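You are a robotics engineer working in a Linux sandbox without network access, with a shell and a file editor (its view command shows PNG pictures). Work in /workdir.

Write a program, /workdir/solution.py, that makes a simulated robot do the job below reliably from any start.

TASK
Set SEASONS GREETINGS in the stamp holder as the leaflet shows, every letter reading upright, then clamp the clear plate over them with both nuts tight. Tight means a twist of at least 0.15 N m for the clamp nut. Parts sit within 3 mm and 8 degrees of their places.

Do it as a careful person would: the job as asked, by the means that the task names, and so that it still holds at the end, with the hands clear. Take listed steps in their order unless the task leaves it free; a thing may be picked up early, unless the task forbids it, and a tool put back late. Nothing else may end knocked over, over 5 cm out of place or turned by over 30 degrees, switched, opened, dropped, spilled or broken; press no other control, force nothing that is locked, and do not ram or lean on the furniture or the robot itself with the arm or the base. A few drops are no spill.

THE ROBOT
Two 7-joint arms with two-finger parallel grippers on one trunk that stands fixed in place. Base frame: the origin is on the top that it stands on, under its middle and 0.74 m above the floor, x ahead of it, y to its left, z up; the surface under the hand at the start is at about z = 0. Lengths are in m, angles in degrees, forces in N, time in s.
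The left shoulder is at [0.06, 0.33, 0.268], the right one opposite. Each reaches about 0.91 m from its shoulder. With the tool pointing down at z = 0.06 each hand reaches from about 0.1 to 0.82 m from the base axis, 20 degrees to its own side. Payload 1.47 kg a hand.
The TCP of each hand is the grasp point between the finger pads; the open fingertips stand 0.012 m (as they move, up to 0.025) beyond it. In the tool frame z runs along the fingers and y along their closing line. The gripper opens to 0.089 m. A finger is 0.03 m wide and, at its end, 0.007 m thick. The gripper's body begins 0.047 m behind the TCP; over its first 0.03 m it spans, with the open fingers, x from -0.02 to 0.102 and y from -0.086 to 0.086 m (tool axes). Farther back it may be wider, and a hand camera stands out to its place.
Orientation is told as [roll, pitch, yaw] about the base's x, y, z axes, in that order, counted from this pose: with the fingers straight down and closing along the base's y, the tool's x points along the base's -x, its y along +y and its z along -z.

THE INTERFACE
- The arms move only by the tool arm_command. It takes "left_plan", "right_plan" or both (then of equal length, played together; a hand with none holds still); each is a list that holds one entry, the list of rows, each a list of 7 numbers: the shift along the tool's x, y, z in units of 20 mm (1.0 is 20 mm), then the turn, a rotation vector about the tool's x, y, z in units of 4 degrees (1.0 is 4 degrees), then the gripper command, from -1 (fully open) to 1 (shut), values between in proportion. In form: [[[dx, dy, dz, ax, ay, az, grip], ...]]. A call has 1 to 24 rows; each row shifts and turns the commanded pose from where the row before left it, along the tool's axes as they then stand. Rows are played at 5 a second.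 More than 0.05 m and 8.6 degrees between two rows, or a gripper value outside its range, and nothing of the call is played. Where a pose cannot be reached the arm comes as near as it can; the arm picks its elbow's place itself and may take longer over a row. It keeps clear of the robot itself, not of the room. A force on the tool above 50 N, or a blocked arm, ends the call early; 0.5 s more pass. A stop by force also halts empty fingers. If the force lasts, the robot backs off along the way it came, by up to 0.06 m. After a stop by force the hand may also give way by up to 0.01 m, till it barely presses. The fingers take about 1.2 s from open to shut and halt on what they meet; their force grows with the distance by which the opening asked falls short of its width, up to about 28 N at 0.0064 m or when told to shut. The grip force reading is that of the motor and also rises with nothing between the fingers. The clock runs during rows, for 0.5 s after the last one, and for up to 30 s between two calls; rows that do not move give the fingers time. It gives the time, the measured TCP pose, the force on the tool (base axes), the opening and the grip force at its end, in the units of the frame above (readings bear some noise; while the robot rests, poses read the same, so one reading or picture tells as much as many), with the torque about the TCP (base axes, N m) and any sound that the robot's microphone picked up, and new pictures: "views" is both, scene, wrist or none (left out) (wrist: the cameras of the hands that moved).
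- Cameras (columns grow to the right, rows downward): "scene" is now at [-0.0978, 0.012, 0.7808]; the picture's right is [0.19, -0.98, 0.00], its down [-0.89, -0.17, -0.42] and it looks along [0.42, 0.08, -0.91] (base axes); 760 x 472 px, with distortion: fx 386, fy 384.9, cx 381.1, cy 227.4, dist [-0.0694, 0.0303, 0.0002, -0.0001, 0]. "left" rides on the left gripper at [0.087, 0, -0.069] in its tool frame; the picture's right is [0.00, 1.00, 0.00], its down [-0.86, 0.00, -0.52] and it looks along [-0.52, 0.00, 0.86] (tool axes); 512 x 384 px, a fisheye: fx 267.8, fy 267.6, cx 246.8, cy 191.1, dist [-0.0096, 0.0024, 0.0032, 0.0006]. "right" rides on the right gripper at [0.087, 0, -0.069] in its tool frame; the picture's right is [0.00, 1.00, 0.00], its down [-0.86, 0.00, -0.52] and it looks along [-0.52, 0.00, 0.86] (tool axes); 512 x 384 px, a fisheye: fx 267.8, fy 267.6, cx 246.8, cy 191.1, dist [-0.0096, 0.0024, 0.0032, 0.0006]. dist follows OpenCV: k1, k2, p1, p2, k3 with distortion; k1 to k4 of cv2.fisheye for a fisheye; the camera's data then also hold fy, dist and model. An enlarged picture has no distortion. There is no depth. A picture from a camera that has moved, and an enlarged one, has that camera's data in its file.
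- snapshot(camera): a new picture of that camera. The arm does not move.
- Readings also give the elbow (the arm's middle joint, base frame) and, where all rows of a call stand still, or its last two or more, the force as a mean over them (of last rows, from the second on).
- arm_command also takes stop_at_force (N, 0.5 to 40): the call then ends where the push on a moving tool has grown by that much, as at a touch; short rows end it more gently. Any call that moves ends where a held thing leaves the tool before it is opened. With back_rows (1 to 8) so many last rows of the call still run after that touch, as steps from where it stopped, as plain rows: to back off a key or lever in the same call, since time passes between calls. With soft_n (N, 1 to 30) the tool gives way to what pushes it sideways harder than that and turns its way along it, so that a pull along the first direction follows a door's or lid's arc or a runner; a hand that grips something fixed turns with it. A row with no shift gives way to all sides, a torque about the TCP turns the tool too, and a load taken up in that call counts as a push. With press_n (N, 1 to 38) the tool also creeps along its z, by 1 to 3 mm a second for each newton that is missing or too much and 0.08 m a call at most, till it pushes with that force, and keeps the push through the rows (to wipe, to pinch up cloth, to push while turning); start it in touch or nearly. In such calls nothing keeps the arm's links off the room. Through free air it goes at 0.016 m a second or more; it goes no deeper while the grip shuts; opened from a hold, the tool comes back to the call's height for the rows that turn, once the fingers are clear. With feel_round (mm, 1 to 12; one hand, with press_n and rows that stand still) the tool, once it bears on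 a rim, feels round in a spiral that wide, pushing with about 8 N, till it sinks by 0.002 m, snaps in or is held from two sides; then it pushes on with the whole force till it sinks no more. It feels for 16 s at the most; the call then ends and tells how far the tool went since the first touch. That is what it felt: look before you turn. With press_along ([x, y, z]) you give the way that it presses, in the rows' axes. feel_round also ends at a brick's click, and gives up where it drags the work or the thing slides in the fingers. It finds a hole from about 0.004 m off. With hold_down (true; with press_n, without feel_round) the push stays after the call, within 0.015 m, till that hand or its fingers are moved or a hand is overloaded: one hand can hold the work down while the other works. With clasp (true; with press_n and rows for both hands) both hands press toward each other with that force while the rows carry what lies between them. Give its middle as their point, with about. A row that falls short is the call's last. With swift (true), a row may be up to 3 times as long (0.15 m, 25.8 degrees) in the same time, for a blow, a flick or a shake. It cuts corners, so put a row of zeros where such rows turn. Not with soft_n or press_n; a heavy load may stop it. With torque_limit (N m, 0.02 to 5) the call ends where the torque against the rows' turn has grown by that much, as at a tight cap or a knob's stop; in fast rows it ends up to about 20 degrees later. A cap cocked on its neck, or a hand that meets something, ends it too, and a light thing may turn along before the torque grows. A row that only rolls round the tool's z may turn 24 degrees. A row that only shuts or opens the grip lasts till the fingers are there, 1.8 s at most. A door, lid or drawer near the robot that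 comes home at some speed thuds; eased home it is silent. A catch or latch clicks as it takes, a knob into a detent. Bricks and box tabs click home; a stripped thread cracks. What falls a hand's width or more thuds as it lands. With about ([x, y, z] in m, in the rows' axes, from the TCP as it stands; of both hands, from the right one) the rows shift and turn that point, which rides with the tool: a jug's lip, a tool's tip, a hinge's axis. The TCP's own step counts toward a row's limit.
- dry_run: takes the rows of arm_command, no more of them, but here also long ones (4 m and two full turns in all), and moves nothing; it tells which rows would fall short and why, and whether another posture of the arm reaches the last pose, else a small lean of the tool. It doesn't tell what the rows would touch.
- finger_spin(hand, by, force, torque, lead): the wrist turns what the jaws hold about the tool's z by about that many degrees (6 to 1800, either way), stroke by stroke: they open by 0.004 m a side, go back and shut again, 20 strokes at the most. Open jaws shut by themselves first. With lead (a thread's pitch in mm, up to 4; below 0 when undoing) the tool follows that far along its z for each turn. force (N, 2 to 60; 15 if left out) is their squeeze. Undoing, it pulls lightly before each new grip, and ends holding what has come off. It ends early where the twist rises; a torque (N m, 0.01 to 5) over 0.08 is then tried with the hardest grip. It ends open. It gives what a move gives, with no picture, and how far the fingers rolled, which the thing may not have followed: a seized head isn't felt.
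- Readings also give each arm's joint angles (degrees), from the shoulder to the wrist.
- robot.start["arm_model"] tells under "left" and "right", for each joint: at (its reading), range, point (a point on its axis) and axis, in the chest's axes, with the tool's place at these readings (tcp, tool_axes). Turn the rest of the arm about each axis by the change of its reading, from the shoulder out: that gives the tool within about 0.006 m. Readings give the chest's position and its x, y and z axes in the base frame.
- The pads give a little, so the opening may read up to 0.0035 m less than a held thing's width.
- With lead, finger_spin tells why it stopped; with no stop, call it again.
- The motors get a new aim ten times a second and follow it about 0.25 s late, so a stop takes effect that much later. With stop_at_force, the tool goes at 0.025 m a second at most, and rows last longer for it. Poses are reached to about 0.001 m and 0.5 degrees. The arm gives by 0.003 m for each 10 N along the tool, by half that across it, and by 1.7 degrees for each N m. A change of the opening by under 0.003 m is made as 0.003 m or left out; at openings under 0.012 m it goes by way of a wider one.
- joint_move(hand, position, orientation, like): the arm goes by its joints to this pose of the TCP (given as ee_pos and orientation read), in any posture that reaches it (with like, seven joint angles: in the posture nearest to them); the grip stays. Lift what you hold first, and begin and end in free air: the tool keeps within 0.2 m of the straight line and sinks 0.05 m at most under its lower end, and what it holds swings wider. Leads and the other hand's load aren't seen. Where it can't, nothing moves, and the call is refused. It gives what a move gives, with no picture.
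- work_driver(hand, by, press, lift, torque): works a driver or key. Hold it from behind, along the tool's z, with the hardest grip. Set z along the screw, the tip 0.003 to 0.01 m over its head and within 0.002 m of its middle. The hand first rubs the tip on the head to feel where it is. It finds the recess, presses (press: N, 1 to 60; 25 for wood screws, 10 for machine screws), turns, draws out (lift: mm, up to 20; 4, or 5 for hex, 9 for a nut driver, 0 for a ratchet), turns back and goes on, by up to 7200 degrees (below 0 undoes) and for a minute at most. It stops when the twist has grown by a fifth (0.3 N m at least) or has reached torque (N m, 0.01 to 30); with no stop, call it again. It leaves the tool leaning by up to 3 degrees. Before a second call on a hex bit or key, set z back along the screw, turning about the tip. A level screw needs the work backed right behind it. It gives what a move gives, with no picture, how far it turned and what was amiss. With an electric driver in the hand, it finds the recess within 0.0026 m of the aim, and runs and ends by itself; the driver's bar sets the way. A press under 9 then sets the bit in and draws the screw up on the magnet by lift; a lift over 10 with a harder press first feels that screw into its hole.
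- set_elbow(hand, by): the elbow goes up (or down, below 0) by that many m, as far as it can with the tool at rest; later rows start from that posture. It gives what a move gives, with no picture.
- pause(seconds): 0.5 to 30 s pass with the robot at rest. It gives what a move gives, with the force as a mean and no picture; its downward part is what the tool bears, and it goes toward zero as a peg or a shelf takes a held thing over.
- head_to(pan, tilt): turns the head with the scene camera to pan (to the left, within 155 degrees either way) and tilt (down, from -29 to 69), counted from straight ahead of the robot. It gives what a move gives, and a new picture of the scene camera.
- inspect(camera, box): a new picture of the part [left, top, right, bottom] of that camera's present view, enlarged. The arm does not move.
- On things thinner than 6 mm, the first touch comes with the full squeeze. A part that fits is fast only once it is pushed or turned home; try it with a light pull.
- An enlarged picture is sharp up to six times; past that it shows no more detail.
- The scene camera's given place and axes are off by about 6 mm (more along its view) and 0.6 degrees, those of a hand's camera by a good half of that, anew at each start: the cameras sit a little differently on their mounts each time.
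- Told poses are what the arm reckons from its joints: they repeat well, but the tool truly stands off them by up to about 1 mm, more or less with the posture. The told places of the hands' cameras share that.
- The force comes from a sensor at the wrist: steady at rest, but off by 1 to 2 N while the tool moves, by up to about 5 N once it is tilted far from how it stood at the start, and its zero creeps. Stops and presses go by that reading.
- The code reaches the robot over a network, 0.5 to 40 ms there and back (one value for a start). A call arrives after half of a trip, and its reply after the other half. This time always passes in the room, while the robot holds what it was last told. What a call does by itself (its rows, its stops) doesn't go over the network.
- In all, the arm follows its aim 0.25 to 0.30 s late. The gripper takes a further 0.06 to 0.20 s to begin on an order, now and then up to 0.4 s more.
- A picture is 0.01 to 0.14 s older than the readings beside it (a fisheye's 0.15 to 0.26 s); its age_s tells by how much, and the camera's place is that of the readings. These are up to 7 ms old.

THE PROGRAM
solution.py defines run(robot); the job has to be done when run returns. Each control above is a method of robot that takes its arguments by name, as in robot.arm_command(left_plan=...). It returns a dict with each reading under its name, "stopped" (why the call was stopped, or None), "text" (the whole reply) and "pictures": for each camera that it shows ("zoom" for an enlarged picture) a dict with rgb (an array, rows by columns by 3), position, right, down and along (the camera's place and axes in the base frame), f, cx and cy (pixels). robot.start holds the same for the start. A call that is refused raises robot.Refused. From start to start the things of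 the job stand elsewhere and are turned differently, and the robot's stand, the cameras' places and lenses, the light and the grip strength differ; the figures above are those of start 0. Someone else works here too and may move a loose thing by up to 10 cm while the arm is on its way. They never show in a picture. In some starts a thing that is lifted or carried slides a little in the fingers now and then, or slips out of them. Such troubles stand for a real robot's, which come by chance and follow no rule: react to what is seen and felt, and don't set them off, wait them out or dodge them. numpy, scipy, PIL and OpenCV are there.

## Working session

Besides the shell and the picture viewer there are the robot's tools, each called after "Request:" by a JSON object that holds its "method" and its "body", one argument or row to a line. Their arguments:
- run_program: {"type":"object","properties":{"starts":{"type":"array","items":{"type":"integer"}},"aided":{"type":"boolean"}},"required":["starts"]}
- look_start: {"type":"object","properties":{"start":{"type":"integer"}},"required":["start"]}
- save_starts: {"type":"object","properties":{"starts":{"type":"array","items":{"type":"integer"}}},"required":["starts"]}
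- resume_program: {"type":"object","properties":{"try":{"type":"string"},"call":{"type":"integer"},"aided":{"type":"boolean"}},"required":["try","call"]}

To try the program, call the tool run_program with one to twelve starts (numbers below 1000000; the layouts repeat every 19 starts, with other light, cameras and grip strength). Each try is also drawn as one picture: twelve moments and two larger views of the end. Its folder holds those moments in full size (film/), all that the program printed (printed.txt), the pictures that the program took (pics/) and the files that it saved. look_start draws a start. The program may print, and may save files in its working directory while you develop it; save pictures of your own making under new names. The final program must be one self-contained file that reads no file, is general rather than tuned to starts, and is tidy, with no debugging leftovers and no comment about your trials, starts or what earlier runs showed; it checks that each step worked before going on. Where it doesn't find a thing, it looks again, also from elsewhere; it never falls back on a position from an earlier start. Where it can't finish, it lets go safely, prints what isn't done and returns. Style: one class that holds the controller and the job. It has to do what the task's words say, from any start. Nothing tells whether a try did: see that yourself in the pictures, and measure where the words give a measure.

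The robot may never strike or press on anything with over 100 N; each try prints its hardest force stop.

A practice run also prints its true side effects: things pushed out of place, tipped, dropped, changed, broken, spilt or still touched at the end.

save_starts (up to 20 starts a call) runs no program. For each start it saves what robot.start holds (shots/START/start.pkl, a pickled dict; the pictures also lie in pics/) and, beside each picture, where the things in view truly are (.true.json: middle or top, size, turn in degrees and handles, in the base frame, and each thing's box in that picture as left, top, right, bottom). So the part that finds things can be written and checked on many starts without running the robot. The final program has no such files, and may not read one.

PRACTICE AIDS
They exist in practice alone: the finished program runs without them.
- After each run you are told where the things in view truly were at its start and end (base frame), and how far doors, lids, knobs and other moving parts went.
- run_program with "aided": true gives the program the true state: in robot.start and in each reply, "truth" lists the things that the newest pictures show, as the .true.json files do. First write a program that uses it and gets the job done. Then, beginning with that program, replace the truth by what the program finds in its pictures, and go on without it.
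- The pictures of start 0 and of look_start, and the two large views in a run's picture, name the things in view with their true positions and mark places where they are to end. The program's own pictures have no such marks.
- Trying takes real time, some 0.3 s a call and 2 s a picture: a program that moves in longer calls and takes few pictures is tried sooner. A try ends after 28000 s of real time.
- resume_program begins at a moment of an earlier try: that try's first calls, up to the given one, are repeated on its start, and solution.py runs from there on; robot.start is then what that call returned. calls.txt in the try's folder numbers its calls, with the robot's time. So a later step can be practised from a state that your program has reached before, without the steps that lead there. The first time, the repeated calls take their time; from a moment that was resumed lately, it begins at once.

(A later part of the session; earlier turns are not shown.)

View /workdir/scratch/a.png

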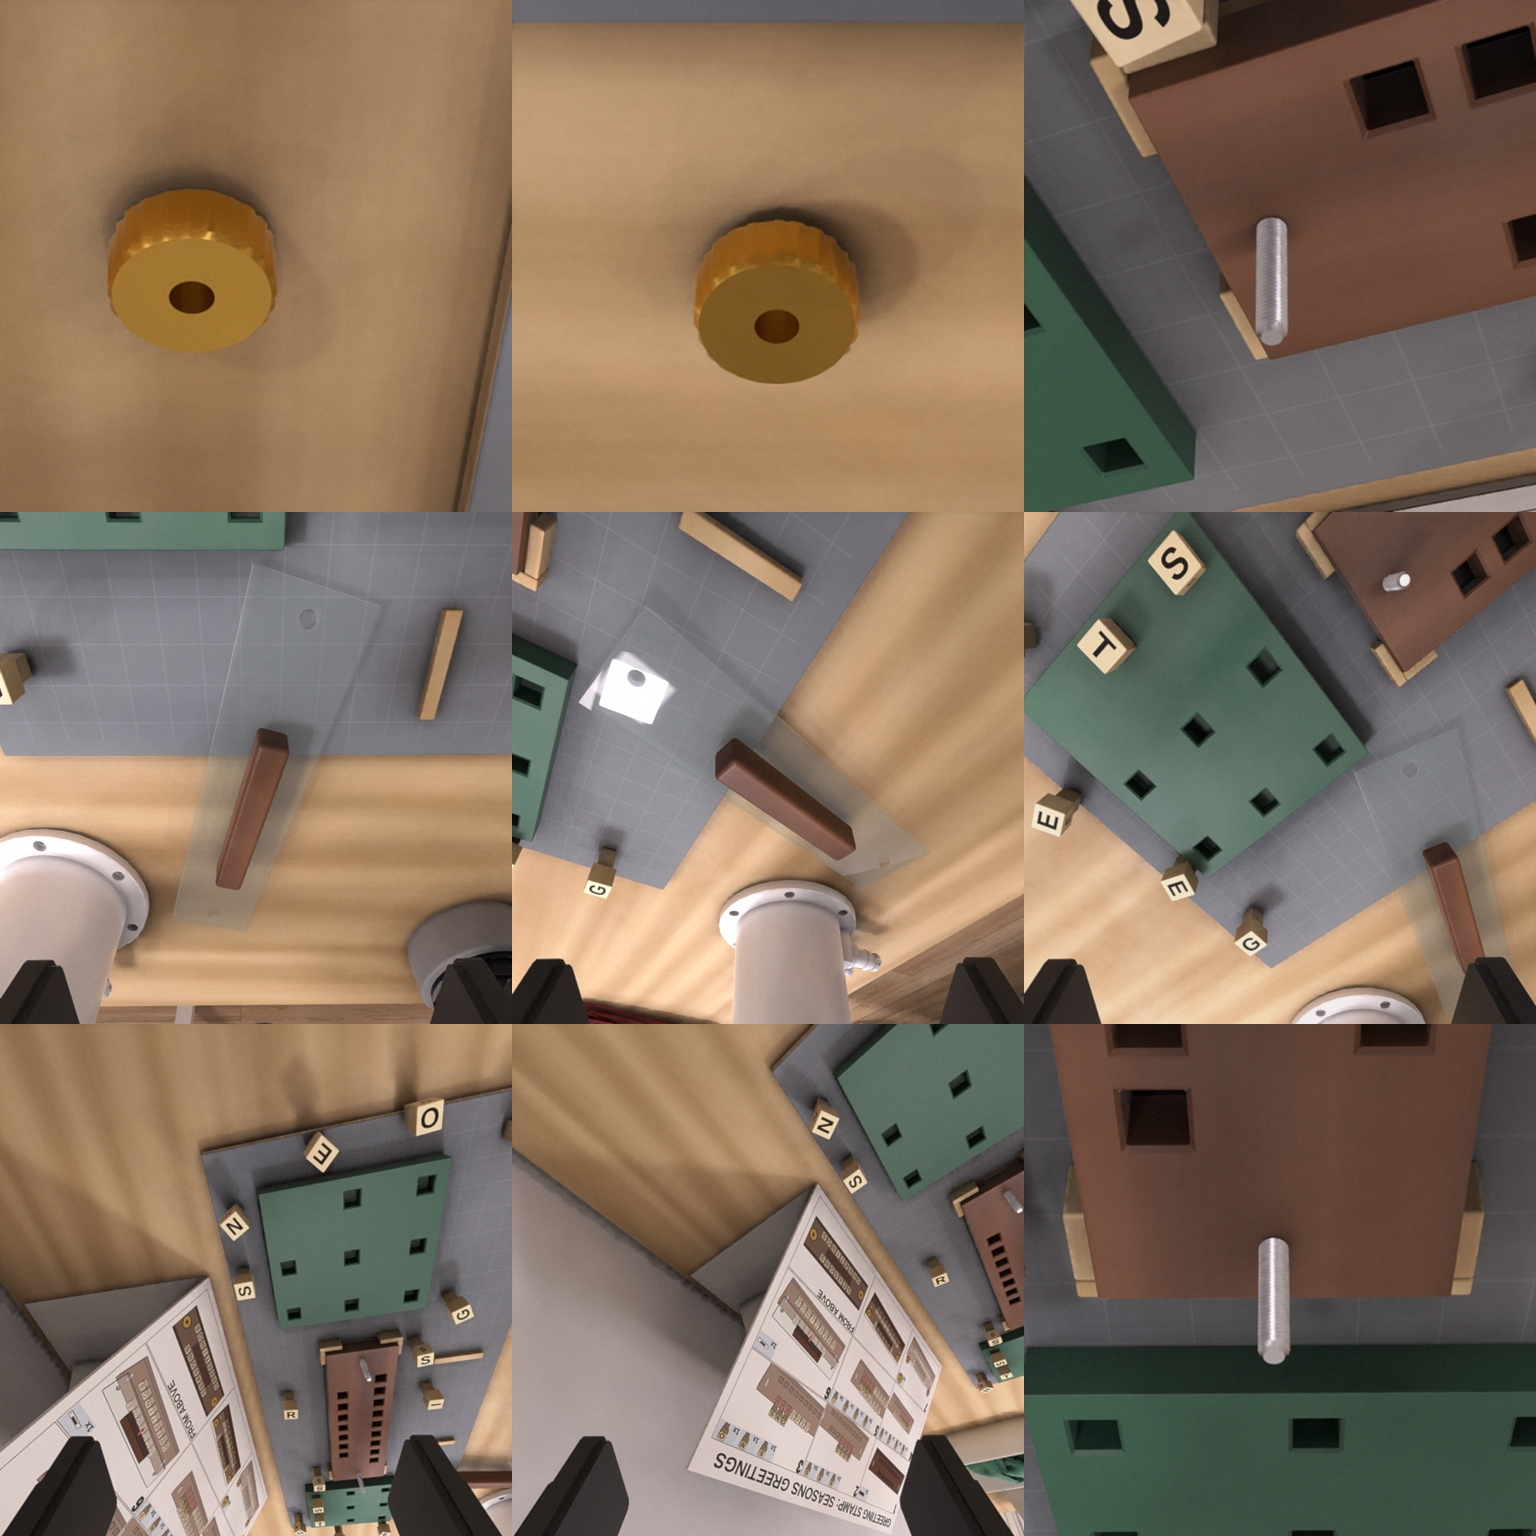

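```bash
cd /workdir; ls; ls dev src scratch runs; wc -l src/* dev/*
```

```text
dev
pics
runs
scratch
shots
solution.py
src
start0
dev:
base0.py
dv.py
fit0.py
kin0.py
m1.py
m2.py
m3.py
m4.py
m5.py
m6.py
m7.py
m8.py
m9.py
mont.py
truth.py

runs:
002_start0
003_start0
004_start0
005_start0
006_start1
006_start14
006_start15
006_start17
006_start18
006_start2
006_start5
006_start7
006_start8
006_start9
007_start0

scratch:
EL.npy
ER.npy
E_right.npy
a.png
g_right.npy
m0.png
m1.png
m2.png

src:
b_geometry.py
  282 src/b_geometry.py
  104 dev/base0.py
   53 dev/dv.py
   72 dev/fit0.py
   19 dev/kin0.py
   36 dev/m1.py
   44 dev/m2.py
   22 dev/m3.py
   15 dev/m4.py
   17 dev/m5.py
   13 dev/m6.py
   13 dev/m7.py
   17 dev/m8.py
   21 dev/m9.py
   14 dev/mont.py
    7 dev/truth.py
  749 total
```

```bash
cd /workdir; cat src/b_geometry.py
```

```text
# ---------------------------------------------------------------- geometry

def frame(position=(0, 0, 0), turn=(0, 0, 0)):
    """A 4 x 4 pose from a position and a rotation vector."""
    pose = np.eye(4)
    pose[:3, :3] = cv2.Rodrigues(np.radians(np.asarray(turn, float)))[0]
    pose[:3, 3] = position
    return pose


def inverse(pose):
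    result = np.eye(4)
    result[:3, :3] = pose[:3, :3].T
    result[:3, 3] = -pose[:3, :3].T @ pose[:3, 3]
    return result


def moved(pose, points):
    return np.asarray(points, float) @ pose[:3, :3].T + pose[:3, 3]


def placed(pose, position):
    """The pose's axes at another position."""
    result = pose.copy()
    result[:3, 3] = position
    return result


def unit(vectors):
    return vectors / (np.linalg.norm(vectors, axis=-1, keepdims=True) + 1e-12)


def rotation_vector(pose):
    return np.degrees(Rotation.from_matrix(pose[:3, :3]).as_rotvec())


def distance(first, second):
    return float(np.linalg.norm(first[:3, 3] - second[:3, 3]))


def angle(first, second):
    """The angle between the axes of two poses."""
    cosine = (np.sum(first[:3, :3] * second[:3, :3]) - 1) / 2
    return math.degrees(math.acos(max(-1.0, min(1.0, cosine))))


def tilt(pose):
    """The angle of a pose's z from straight up."""
    return math.degrees(math.acos(max(-1.0, min(1.0, pose[2, 2]))))


def heading(pose):
    return math.degrees(math.atan2(pose[1, 0] - pose[0, 1], pose[0, 0] + pose[1, 1]))


def between(first, second, share):
    """The pose that lies this share of the straight way from first to second."""
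    turned = first @ frame(turn=share * rotation_vector(inverse(first) @ second))
    return placed(turned, (1 - share) * first[:3, 3] + share * second[:3, 3])


def box(low, high, pose=np.eye(4)):
    """A solid: the pose of its middle and its half sizes."""
    low, high = np.asarray(low, float), np.asarray(high, float)
    return pose @ frame((low + high) / 2), np.abs(high - low) / 2


def boxes_at(pose, boxes):
    return [(pose @ middle, half) for middle, half in boxes]


def box_distances(points, boxes):
    """Signed distances, boxes by points."""
    poses = np.array([middle for middle, _ in boxes])
    halves = np.array([half for _, half in boxes])
    outside = np.abs((points[None] - poses[:, None, :3, 3]) @ poses[:, :3, :3]) - halves[:, None]
    return np.linalg.norm(np.maximum(outside, 0), axis=2) + np.minimum(outside.max(axis=2), 0)


def box_surface(solid, spacing):
    """Points all over the surface of a box."""
    middle, half = solid
    ticks = [np.linspace(-h, h, max(2, math.ceil(2 * h / spacing) + 1)) for h in half]
    grid = np.stack(np.meshgrid(*ticks), axis=-1).reshape(-1, 3)
    return moved(middle, grid[(np.abs(grid) >= half - 1e-9).any(axis=1)])


def hidden(points, eye, boxes):
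    """Which of the points does one of the boxes hide from the eye?"""
    result = np.zeros(len(points), bool)
    for middle, half in boxes:
        start = (points - middle[:3, 3]) @ middle[:3, :3]
        ray = (eye - points) @ middle[:3, :3]
        ray[np.abs(ray) < 1e-9] = 1e-9
        near, far = (-half - start) / ray, (half - start) / ray
        enters, leaves = np.minimum(near, far).max(axis=1), np.maximum(near, far).min(axis=1)
        result |= (enters < leaves) & (leaves > 0) & (enters < 1)
    return result


# ------------------------------------------------------------------ shapes
# A shape is a table of edge samples.  Each row holds a point, the edge's direction, the normals
# of the two faces that meet there, the radius it is rounded by, and 1 if it shows only as outline.

def edge_rows(start, end, spacing, first=(0, 0, 1), second=(0, 0, 1), radius=0.0, smooth=0):
    start, end = np.asarray(start, float), np.asarray(end, float)
    count = max(1, round(np.linalg.norm(end - start) / spacing))
    shares = (np.arange(count)[:, None] + 1.0) / (count + 1)
    rest = [*unit(end - start), *first, *second, radius, smooth]
    return np.hstack([start + shares * (end - start), np.tile(rest, (count, 1))])


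def loop_edges(corners, height, spacing):
    """A closed line that is drawn on a level face."""
    corners = [(x, y, height) for x, y in corners]
    return np.vstack([edge_rows(a, b, spacing) for a, b in zip(corners, corners[1:] + corners[:1])])


def square_edges(x, y, half_x, half_y, height, spacing):
    corners = [(x + i * half_x, y + j * half_y) for i, j in ((-1, -1), (1, -1), (1, 1), (-1, 1))]
    return loop_edges(corners, height, spacing)


def box_edges(solid, spacing, radius=0.0):
    middle, half = solid
    axes, rows = np.eye(3), []
    for along, i, j in itertools.product(range(3), (-1, 1), (-1, 1)):
        first, second = i * axes[(along + 1) % 3], j * axes[(along + 2) % 3]
        centre = middle[:3, 3] + (first + second) * (half - radius)
        reach = axes[along] * (half - radius)
        rows.append(edge_rows(centre - reach, centre + reach, spacing, first, second, radius))
    return np.vstack(rows)


def ring_edges(centre, radius, count, facing, rim=False):
    """A circle on a face that looks up (1) or down (-1); a rim also borders a cylinder's side."""
    rows = []
    for turn in np.arange(count) * 2 * np.pi / count:
        out = np.array([math.cos(turn), math.sin(turn), 0])
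        rows.append([*(centre + radius * out), -out[1], out[0], 0, 0, 0, facing,
                     *(out if rim else (0, 0, facing)), 0, 0])
    return np.array(rows)


def side_edges(foot, radius, height, spacing, count=36):
    """The outline of an upright cylinder."""
    step, rows = np.pi / count, []
    for turn in np.arange(count) * 2 * step:
        first, out, second = (np.array([math.cos(t), math.sin(t), 0])
                              for t in (turn - step, turn, turn + step))
        start = np.asarray(foot) + radius * out
        rows.append(edge_rows(start, start + (0, 0, height), spacing, first, second, smooth=1))
    return np.vstack(rows)


def seen_edges(edges, solids, eye):
    """The points and directions of the edges that show from an eye in the shape's frame."""
    sight = unit(eye - edges[:, :3])
    first = np.sum(edges[:, 6:9] * sight, axis=1)
    second = np.sum(edges[:, 9:12] * sight, axis=1)
    outline = (first > 0) != (second > 0)
    shown = outline | ((first > 0) & (edges[:, 13] == 0))
    corner = unit(edges[:, 6:9] + edges[:, 9:12])
    across = unit(np.cross(edges[:, 3:6], sight))
    across *= np.sign(np.sum(across * corner, axis=1))[:, None]
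    points = edges[:, :3] + edges[:, 12:13] * np.where(outline[:, None], across, corner)
    shown[shown] = ~hidden(points[shown], eye, [(m, half - 0.35) for m, half in solids])
    return points[shown], edges[shown, 3:6]


# ---------------------------------------------------------------- pictures
# A view is a pinhole picture: "image", the camera's "pose", its focal length "f" and "centre".

def project(view, points):
    local = (np.asarray(points, float) - view["pose"][:3, 3]) @ view["pose"][:3, :3]
    return local[..., :2] / np.maximum(local[..., 2:], 1.0) * view["f"] + view["centre"]


def sight_line(view, pixel):
    return unit(view["pose"][:3, :3] @ np.append((pixel - view["centre"]) / view["f"], 1.0))


def along_sight(view, point, height):
    """The point at that height which the view shows at the same pixel."""
    eye = view["pose"][:3, 3]
    return eye + (point - eye) * (height - eye[2]) / (point[2] - eye[2])


def pixel_size(view, point):
    return float((point - view["pose"][:3, 3]) @ view["pose"][:3, 2]) / view["f"]


def in_picture(view, pixels, margin=2):
    height, width = view["image"].shape[:2]
    return np.all((pixels > margin) & (pixels < (width - 1 - margin, height - 1 - margin)), axis=-1)


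def colours_at(image, pixels):
    grid = pixels.astype(np.float32).reshape(len(pixels), -1, 2)
    values = cv2.remap(image, grid[..., 0], grid[..., 1], cv2.INTER_LINEAR,
                       borderMode=cv2.BORDER_REPLICATE)
    return values.reshape(pixels.shape[:-1] + image.shape[2:])


def plane_points(pose, half, step):
    """A grid on a pose's xy plane; as in a picture from above, rows run along -x, columns along -y."""
    x, y = (np.arange(round(h / step), -round(h / step) - 1, -1) * step for h in half)
    return moved(pose, np.stack(np.broadcast_arrays(x[:, None], y[None], 0.0), axis=-1))


def flattened(view, points):
    """The picture as it falls on a grid of points."""
    pixels = project(view, points)
    row, column = len(pixels) // 2, pixels.shape[1] // 2
    stride = np.linalg.norm(pixels[row, column] - pixels[row, column - 1])
    image = cv2.GaussianBlur(view["image"], (0, 0), 0.4 * stride) if stride > 1.5 else view["image"]
    return colours_at(image, pixels)


def find_edges(view, points, directions, reach):
    """The picture's edge nearest to each point: its pixel, normal and contrast (0 for none)."""
    size = pixel_size(view, points.mean(axis=0))
    reach = max(reach / size, 1.5)
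    step = max(0.5, reach / 12)
    pixels = project(view, points)
    tangents = unit(project(view, points + 0.1 * directions) - pixels)
    normals = tangents[:, ::-1] * (1, -1)
    count = math.ceil(reach / step) + 3
    offsets = np.arange(-count, count + 1) * step
    line = pixels[:, None] + normals[:, None] * offsets[:, None]
    spread = max(1.0, 0.3 / size)
    profile = sum(colours_at(view["image"], line + tangents[:, None] * spread * k)
                  for k in (-1, 0, 1)) / 3
    profile = np.log(profile + 20)
    slope = np.linalg.norm(profile[:, 4:] + profile[:, 3:-1] - profile[:, 1:-3] - profile[:, :-4],
                           axis=2) / 2
    inner, offsets = slope[:, 1:-1], offsets[3:-3]
    peaks = (inner >= slope[:, 2:]) & (inner >= slope[:, :-2])
    best = np.argmax(peaks * np.sqrt(np.minimum(inner, 0.4)) * np.exp(-(offsets / reach) ** 2), axis=1)
    rows = np.arange(len(points))
    before, at, after = slope[rows, best], slope[rows, best + 1], slope[rows, best + 2]
    fraction = np.clip(0.5 * (before - after) / (before - 2 * at + after - 1e-9), -1, 1)
    found = pixels + normals * (offsets[best] + step * fraction)[:, None]
    return found, normals, at * peaks[rows, best] * in_picture(view, pixels)


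def fit_shape(view, shape, pose, reaches, sigmas, anchor=None, axes=np.eye(4), blockers=()):
    """Lay a shape's edges on those of a view.

    The sigmas tell how far the shape may shift along and turn about the given axes, counted from
    the anchor.  Gives the pose and the share of the shape's edges that the picture bears out.
    """
    anchor = pose if anchor is None else anchor
    eye, camera, axes = view["pose"][:3, 3], view["pose"][:3, :3], axes[:3, :3]
    size = pixel_size(view, pose[:3, 3])
    noise = 0.08 + 0.4 * size
    stiffness = np.kron(np.eye(2), axes.T) / np.asarray(sigmas, float)[:, None]
    support = 0.0
    for reach in reaches:
        points, directions = seen_edges(*shape, moved(inverse(pose), eye))
        world = moved(pose, points)
        shown = ~hidden(world, eye, blockers) & in_picture(view, project(view, world))
        if shown.sum() < 12:
            return pose, 0.0
        points = points[shown]
        found, normals, contrast = find_edges(view, world[shown], directions[shown] @ pose[:3, :3].T, reach)
        trust = np.clip((contrast - 0.015) / 0.06, 0, 1)
        for _ in range(3):
            world = moved(pose, points)
            local = (world - eye) @ camera
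            error = np.sum((project(view, world) - found) * normals, axis=1) * size
            slant = -np.sum(normals * local[:, :2], axis=1) / local[:, 2]
            pull = np.column_stack([normals, slant]) @ camera.T * (view["f"] * size / local[:, 2:])
            jacobian = np.hstack([pull, np.radians(np.cross(world - pose[:3, 3], pull))])
            weight = trust / (1 + (error / max(noise, reach / 3)) ** 2) / (2 * noise) ** 2
            strain = stiffness @ np.r_[pose[:3, 3] - anchor[:3, 3], rotation_vector(pose @ inverse(anchor))]
            step = -np.linalg.solve(jacobian.T * weight @ jacobian + stiffness.T @ stiffness,
                                    jacobian.T @ (weight * error) + stiffness.T @ strain)
            pose = placed(frame(turn=step[3:]) @ pose, pose[:3, 3] + step[:3])
        support = float(np.mean(trust * np.exp(-(error / (2 * noise)) ** 2)))
    return pose, support
```

```bash
cd /workdir; cat dev/base0.py; cat dev/dv.py; cat dev/mont.py; cat dev/truth.py
```

```text
import numpy as np, time, pickle, cv2
from scipy.spatial.transform import Rotation as Rot
DOWN=np.diag([-1.,1,-1])
def rz(a): return Rot.from_euler('z',a,degrees=True).as_matrix()
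def ry(a): return Rot.from_euler('y',a,degrees=True).as_matrix()
def rx(a): return Rot.from_euler('x',a,degrees=True).as_matrix()
class B:
    def __init__(s,robot):
        s.r=robot; s.st=dict(robot.start); s.grip={'left':-1.,'right':-1.}; s.n=0
    def up(s,r):
        s.st.update(r); return r
    def pose(s,h):
        return np.array(s.st[h+'_ee_pos']), Rot.from_euler('xyz',s.st[h+'_orientation'],degrees=True).as_matrix()@DOWN
    def rows(s,h,p1,R1,step=0.04,turn=8.,n=1):
        p0,R0=s.pose(h); p1=np.array(p1,float)
        w=Rot.from_matrix(R0.T@R1).as_rotvec()
        n=int(max(n,np.ceil(np.linalg.norm(p1-p0)/step),np.ceil(np.degrees(np.linalg.norm(w))/turn)))
        out=[]
        for i in range(n):
            Ri=R0@Rot.from_rotvec(w*i/n).as_matrix()
            out.append([*(Ri.T@(p1-p0)/n/0.02),*(np.degrees(w)/n/4),s.grip[h]])
        return [[float(x) for x in r] for r in out]
    def go(s,h,p,R,step=0.04,n=1,show=True,**kw):
        rows=s.rows(h,p,R,step,n=n)
        for i in range(0,len(rows),24):
            t=time.time()
            r=s.up(s.r.arm_command(**{h+'_plan':[rows[i:i+24]]},**kw))
            if r['stopped']: break
        if show:
            q,Q=s.pose(h)
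            (lambda *a:None)('go',h,'rows',len(rows),'t',r['clock'],'real %.1f'%(time.time()-t),'err mm',np.round((q-p)*1e3,1),'deg',np.round(np.degrees(Rot.from_matrix(Q@R.T).as_rotvec()),2),'F',r[h+'_ft_force'],'w',r[h+'_gripper_width'],'J',r[h+'_joint angles'],r['stopped'])
        return r
    def setw(s,h,w,n=1):
        s.grip[h]=float(np.clip(1-2*w/0.089,-1,1))
        r=s.up(s.r.arm_command(**{h+'_plan':[[[0,0,0,0,0,0,s.grip[h]]]*n]}))
        (lambda *a:None)('setw',w,r[h+'_gripper_width'],r[h+'_finger_force'],r['clock'],r[h+'_ft_force'],r[h+'_ee_pos'])
        return r
    def keep(s,name,pic,h=None):
        d=dict(pic); d['state']={k:v for k,v in s.st.items() if k not in('pictures','text','arm_model')}
        pickle.dump(d,open(name+'.pkl','wb')); return d
    def snap(s,cam,name):
        t=time.time(); r=s.r.snapshot(camera=cam); s.up(r)
        return s.keep(name,r['pictures'][cam])
    def zoom(s,cam,box,name):
        t=time.time(); r=s.r.inspect(camera=cam,box=[int(b) for b in box]); s.up(r)
        return s.keep(name,r['pictures']['zoom'])
    def tozoom(s,h,pt,half,name):
        # zoom of hand camera round a base point, half = half-width in tan units
        p,R=s.pose(h)
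        C=np.array([[0,1,0],[-0.8552,0,-0.5183],[-0.5183,0,0.8552]])
        q=C@(R.T@(np.array(pt)-p)-np.array([0.087,0,-0.069])); u=q[:2]/q[2]
        pts=np.array([[u[0]+a*half,u[1]+b*half] for a,b in((-1,0),(1,0),(0,-1),(0,1))])
        r=np.linalg.norm(pts,axis=1,keepdims=True); px=pts/r*np.arctan(r)*267.8+[246.8,191.1]
        box=[max(0,px[:,0].min()),max(0,px[:,1].min()),min(512,px[:,0].max()),min(384,px[:,1].max())]
        return s.zoom(h,box,name)
    def look(s,h,pt,R,d,half,name,off=-8):
        a=np.radians(31.2+off)
        t=np.array([0.087,0,-0.069])+d*np.array([-np.sin(a),0,np.cos(a)])
        p=np.array(pt)-R@t
        s.go(h,p,R); s.go(h,p,R,show=False)
        return s.tozoom(h,pt,half,name)
    def fk(s,h,q):
        if not hasattr(s,'m'):
            s.m=pickle.load(open('/workdir/shots/0/start.pkl','rb'))['arm_model']
        m=s.m[h];R=np.eye(3);t=np.zeros(3);pts=[];axs=[]
        for p,a,at,qi in zip(m['point'],m['axis'],m['at'],q):
            p=np.array(p);a=np.array(a)/np.linalg.norm(a)
            pts.append(R@p+t);axs.append(R@a)
            Q=cv2.Rodrigues(a*np.radians(qi-at))[0]
            t=t+R@(p-Q@p);R=R@Q
        c=np.array([0,0,0.2678])
        return R@np.array(m['tcp'])+t+c,R@np.array(m['tool_axes']).T,np.array(pts)+c,np.array(axs)
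    def ik(s,h,p,R,j3=0):
        sg=-1 if h=='left' else 1;p=np.array(p,float)
        w=p-R[:,2]*0.25;az=np.degrees(np.arctan2(w[1]+sg*0.33,w[0]-0.06))
        yaw=np.degrees(np.arctan2(-R[0,1],R[1,1]))
        q=np.array([sg*az-j3,-10,j3,125,0,60,sg*(az-yaw)-180.]);fr=[0,1,3,4,5,6]
        for i in range(60):
            t,Q,P,A=s.fk(h,q);e=np.r_[p-t,0.3*cv2.Rodrigues(R@Q.T)[0].ravel()]
            if np.linalg.norm(e)<1e-4:break
            J=np.r_[np.cross(A,t-P).T,0.3*A.T][:,fr]
            d=np.degrees(J.T@np.linalg.solve(J@J.T+1e-4*np.eye(6),e));q[fr]+=d*min(1,20/abs(d).max())
        q[6]=(q[6]+180)%360-180
        return q
    def jm(s,h,p,R,j3=0):
        q=s.ik(h,p,R,j3);t=time.time();c=s.st['clock']
        try:
            r=s.up(s.r.joint_move(hand=h,position=[float(x) for x in p],orientation=[float(x) for x in Rot.from_matrix(R@DOWN).as_euler('xyz',degrees=True)],like=[float(x) for x in q]))
        except s.r.Refused as e:
            (lambda *a:None)('REFUSED',h,p,np.round(q),e);return None
        pp,Q=s.pose(h)
        (lambda *a:None)('jm',h,'dt %.1f real %.1f'%(r['clock']-c,time.time()-t),'err',np.round((pp-p)*1e3,1),np.round(np.degrees(Rot.from_matrix(Q@R.T).as_rotvec()),2),'want',np.round(q),'got',np.round(r[h+'_joint angles']),r['stopped'])
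        return r
    def szoom(s,pt,half,name):
        p=s.st['scene0'];K=np.array([[p['f'],0,p['cx']],[0,p['fy'],p['cy']],[0,0,1]])
        q=np.array([p['right'],p['down'],p['along']])@(np.array(pt)-p['position'])
        u=cv2.projectPoints(q[None],np.zeros(3),np.zeros(3),K,p['dist'])[0].ravel();k=half*p['f']/q[2]
        return s.zoom('scene',[max(0,u[0]-k*1.6),max(0,u[1]-k),min(760,u[0]+k*1.6),min(472,u[1]+k)],name)
    def jlook(s,h,pt,R,d,half,name,off=-12):
        a=np.radians(31.2+off)
        t=np.array([0.087,0,-0.069])+d*np.array([-np.sin(a),0,np.cos(a)])
        p=np.array(pt)-R@t
        if s.jm(h,p,R) is None: print('refused',name); return
        return s.tozoom(h,pt,half,name)
# dev helpers on top of the src parts
import itertools, math, pickle, sys, time, glob
import cv2, numpy as np
from scipy.optimize import least_squares
from scipy.spatial.transform import Rotation
sys.path.insert(0,'/workdir/dev')
from mont import mont
np.set_printoptions(precision=2,suppress=True,linewidth=170)
exec(open('/workdir/src/b_geometry.py').read())
def loadv(f,E=np.eye(4)):
    d=pickle.load(open(f,'rb'))
    if 'pose' in d:
        d=dict(d);d['image']=d['image'].astype(np.float32);return d
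    T=np.eye(4);T[:3,:3]=Rotation.from_matrix(np.array([d['right'],d['down'],d['along']]).T).as_matrix();T[:3,3]=np.array(d['position'])*1e3
    return dict(image=d['rgb'].astype(np.float32),told=T,pose=T@E,f=d['f'],centre=np.array([d['cx'],d['cy']]),state=d['state'])
def overlay(v,shape,pose,z=1,im=None,col=(0,255,0)):
    if im is None: im=cv2.resize(v['image'].astype(np.uint8),None,fx=z,fy=z,interpolation=cv2.INTER_CUBIC)
    P,D=seen_edges(*shape,moved(inverse(pose),v['pose'][:3,3]))
    for u in project(v,moved(pose,P)):
        cv2.circle(im,tuple(int(x) for x in (((u+.5)*z-.5)*16).clip(-1e6,1e6)),12,col,-1,cv2.LINE_AA,4)
    return im
def crop(im,v,p,z,w,h=None):
    return cv2.getRectSubPix(im,(w,h or w),tuple(float(x) for x in project(v,p)*z))
def dimfit(views,make,x0,pose,reaches,free=(1,1,1,1,1,1),ps=0.5):
    """shape params + pose + per-view offsets"""
    n=len(x0);y=np.r_[x0,np.zeros(6+3*len(views))].astype(float);y0=y.copy()
    def P(y,k): return frame(y[n+6+3*k:n+9+3*k])@pose@frame(y[n:n+3],y[n+3:n+6])
    for r in reaches:
        obs=[];sh=make(y[:n])
        for k,v in enumerate(views):
            T=P(y,k);eye=moved(inverse(T),v['pose'][:3,3]);p,d=seen_edges(*sh,eye)
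            idx=np.argmin(np.linalg.norm(p[:,None]-sh[0][None,:,:3],axis=2)+100*(1-abs(d@sh[0][:,3:6].T)),1)
            f,nm,c=find_edges(v,moved(T,p),d@T[:3,:3].T,r);ok=c>0.03
            obs.append((idx[ok],p[ok]-sh[0][idx[ok],:3],f[ok],nm[ok],pixel_size(v,T[:3,3])))
        N=len(sh[0])
        def res(y):
            e=make(y[:n])[0];assert len(e)==N
            return np.concatenate([((project(v,moved(P(y,k),e[i,:3]+o))-f)*nm).sum(1)*s/.15 for k,(v,(i,o,f,nm,s)) in enumerate(zip(views,obs))]+[(y[:n]-y0[:n])/3,y[n:n+6]*np.where(free,.01,100),y[n+6:]/ps])
        s=least_squares(res,y,loss='cauchy',f_scale=max(1,r/.45),max_nfev=10);y=s.x
    return y[:n],[P(y,k) for k in range(len(views))],np.median(abs(s.fun))*.15
def calibrate(views,shape,pose,reaches=(6,4,2,1,.7,.7),E0=np.zeros(6),fixz=0.3):
    y=np.r_[E0,np.zeros(4+3*len(views))]
    def st(y,k): return dict(views[k],pose=frame(y[10+3*k:13+3*k])@views[k]['told']@frame(y[:3],y[3:6]))
    def H(y): return pose@frame(y[6:9],(0,0,y[9]))
    for r in reaches:
        obs=[]
        for k in range(len(views)):
            v=st(y,k);T=H(y);p,d=seen_edges(*shape,moved(inverse(T),v['pose'][:3,3]));f,nm,c=find_edges(v,moved(T,p),d@T[:3,:3].T,r);ok=c>.03;obs.append((p[ok],f[ok],nm[ok]))
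        def res(y): return np.concatenate([((project(st(y,k),moved(H(y),p))-f)*nm).sum(1)/.7 for k,(p,f,nm) in enumerate(obs)]+[y[:3]/5,y[3:6]/.5,[y[8]/fixz],y[10:]/.15])
        s=least_squares(res,y,loss='soft_l1',max_nfev=10);y=s.x
    return y,H(y),np.median(abs(s.fun))*.7
SOCK=[(22,(3-i)*21) for i in range(7)]+[(-22,(4-i)*21) for i in range(9)]
HOLD=(np.vstack([square_edges(x,y,6.1,6.1,-1,4) for x,y in SOCK]+[square_edges(0,0,38.8,130,0,8)]),[])
import sys,pickle,numpy as np
from PIL import Image, ImageDraw
def load(f):
    if f.endswith('.pkl'): return Image.fromarray(pickle.load(open(f,'rb'))['rgb'])
    return Image.open(f).convert('RGB')
def mont(files,out,cols=2,scale=1.0):
    ims=[load(f) if isinstance(f,str) else Image.fromarray(f) for f in files]
    if scale!=1: ims=[i.resize((int(i.width*scale),int(i.height*scale)),Image.LANCZOS) for i in ims]
    w=max(i.width for i in ims); h=max(i.height for i in ims)
    W=Image.new('RGB',(w*cols,h*((len(ims)+cols-1)//cols)))
    for j,i in enumerate(ims): W.paste(i,((j%cols)*w,(j//cols)*h))
    W.save(out)
if __name__=='__main__':
    mont(sys.argv[3:],'/workdir/scratch/a.png',int(sys.argv[1]),float(sys.argv[2]))
import json
def truth(s):
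    seen={}
    for c in ('scene','left','right'):
        for t in json.load(open(f'/workdir/shots/{s%19}/pics/000_{c}.true.json'))['things']:
            seen[(t['name'],tuple(t['centre']))]=t
    return list(seen.values())
```

```bash
cd /workdir; cat dev/m9.py dev/m8.py; ls runs/007_start0 runs/006_start1; python3 dev/mont.py 2 1 runs/006_start1/sc.pkl runs/006_start2/sc.pkl runs/006_start8/sc.pkl runs/006_start17/sc.pkl
```

```text
import sys;sys.path.insert(0,'/workdir/dev')
from dv import *
d='/workdir/runs/007_start0/';d4='/workdir/runs/004_start0/'
E0=np.array([.15,3.4,-6.6,.17,.45,.2])
for vs in ([loadv(d+'rh%d.pkl'%i) for i in range(5)],[loadv(d+'rh%d.pkl'%i) for i in (0,3)],[loadv(d+'rh%d.pkl'%i) for i in (0,2,3)],[loadv(d4+'holder%d.pkl'%i) for i in range(11)]):
    y,H,e=calibrate(vs,HOLD,frame((340,10,33)),E0=E0,reaches=(2,1,.7,.7));print(y[:6],H[:3,3],round(heading(H),2),round(e,2),'offs',np.abs(y[10:]).max())
    if len(vs)==5: np.save('/workdir/scratch/ER.npy',frame(y[:3],y[3:6]));print(y[10:].reshape(-1,3))
vs=[loadv(d4+'lholder%d.pkl'%i) for i in range(4)]
y,H,e=calibrate(vs,HOLD,frame((340,10,33)),reaches=(8,8,6,4,2,1,.7,.7));print(y[:6],H[:3,3],round(heading(H),2),round(e,2),'offs',np.abs(y[10:]).max());np.save('/workdir/scratch/EL.npy',frame(y[:3],y[3:6]))
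E=np.load('/workdir/scratch/ER.npy')
vs=[loadv(d+'rh%d.pkl'%i,E) for i in range(5)]
def mk(x):
    return np.vstack([square_edges(a/22*x[0],b/21*x[1],x[2],x[2],x[3],4) for a,b in SOCK]+[square_edges(0,0,x[4],x[5],0,x[4]/4.9)[:0],loop_edges([(-x[4],-x[5]),(x[4],-x[5])],0,x[4]/5),loop_edges([(-x[4],x[5]),(x[4],x[5])],0,x[4]/5),loop_edges([(x[4],-x[5]),(x[4],x[5])],0,x[5]/15),loop_edges([(-x[4],-x[5]),(-x[4],x[5])],0,x[5]/15)]),[]
x,Ts,e=dimfit(vs,mk,[22,21,6.1,-1,38.8,130],frame((340,10,33)),(1.5,1,.7),free=(1,1,0,0,0,1));print('holder',x,e)
def peg(x):
    h=box((-x[0],-x[0],-x[1]),(x[0],x[0],x[1]));s=box((-x[2],-x[2],-x[3]),(x[2],x[2],-x[1]+1))
    return np.vstack([box_edges(h,2,x[4]),box_edges(s,2.05,x[5])]),[h,s]
for nm,idx,p,a in(('pegI',range(5),(259,-30,37),-1),('pegS',[1,3,4],(280.5,-101,37),7),('pegR',[0,1,2],(423,-43,37),-5)):
    vs=[loadv(d4+nm+'%d.pkl'%i,E) for i in idx]
    for rr in (0.3,0.8):
        x,Ts,e=dimfit(vs,lambda x:peg([*x,rr,.3]),[8.25,8,5.7,26],frame(p,(0,0,a)),(2,1.5,1,.6,.4),free=(1,1,1,0,0,1),ps=.4);print(nm,rr,x,round(e,3),Ts[0][:3,3])
import sys;sys.path.insert(0,'/workdir/dev')
from fit0 import *
from mont import mont
from PIL import Image
ims=[]
for s in (2,7,8,15,17):
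    for j in range(3):
        v=load(f'/workdir/runs/006_start{s}/t0{j}.pkl');a=v['img']
        m=((a[...,2]<0.33*a[...,0])&(a[...,1]>.55*a[...,0])&(a[...,0]>60)).astype(np.uint8)
        n,l,st,c=cv2.connectedComponentsWithStats(cv2.morphologyEx(m,cv2.MORPH_CLOSE,np.ones((5,5))))
        for k in range(1,n):
            if 300<st[k,4]<4000 and 40<c[k,0]<720 and c[k,1]>40:
                im=cv2.resize(cv2.getRectSubPix(v['rgb'],(100,100),tuple(c[k])),None,fx=2,fy=2,interpolation=2);cv2.putText(im,str(s),(3,15),0,.55,(0,0,255),2);ims.append(im)
for s,u in((3,(490,292)),(3,(286,250)),(4,(541,276)),(10,(276,244)),(11,(349,250)),(13,(459,289)),(16,(462,276))):
    a=np.array(Image.open(f'/workdir/shots/{s}/pics/000_scene.png').convert('RGB'))
    im=cv2.resize(cv2.getRectSubPix(a,(25,25),u),None,fx=8,fy=8,interpolation=2);cv2.putText(im,str(s),(3,15),0,.55,(0,0,255),2);ims.append(im)
mont(ims,'/workdir/scratch/a.png',7)
runs/006_start1:
calls.txt
film
film.png
pics
printed.txt
sc.pkl
solution.py
t00.pkl
t01.pkl
t02.pkl
t10.pkl
t11.pkl
t12.pkl
t20.pkl
t21.pkl
t22.pkl
wide.pkl

runs/007_start0:
calls.txt
film
film.png
gA.pkl
gE.pkl
gG.pkl
gI.pkl
gN.pkl
gO.pkl
gR.pkl
gS.pkl
leafa.pkl
leafb.pkl
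leafs.pkl
nut0.pkl
nut1.pkl
nut2.pkl
pics
plate0.pkl
plate1.pkl
printed.txt
rack0.pkl
rh0.pkl
rh1.pkl
rh2.pkl
rh3.pkl
rh4.pkl
solution.py
stud0.pkl
stud1.pkl
tub.pkl
```

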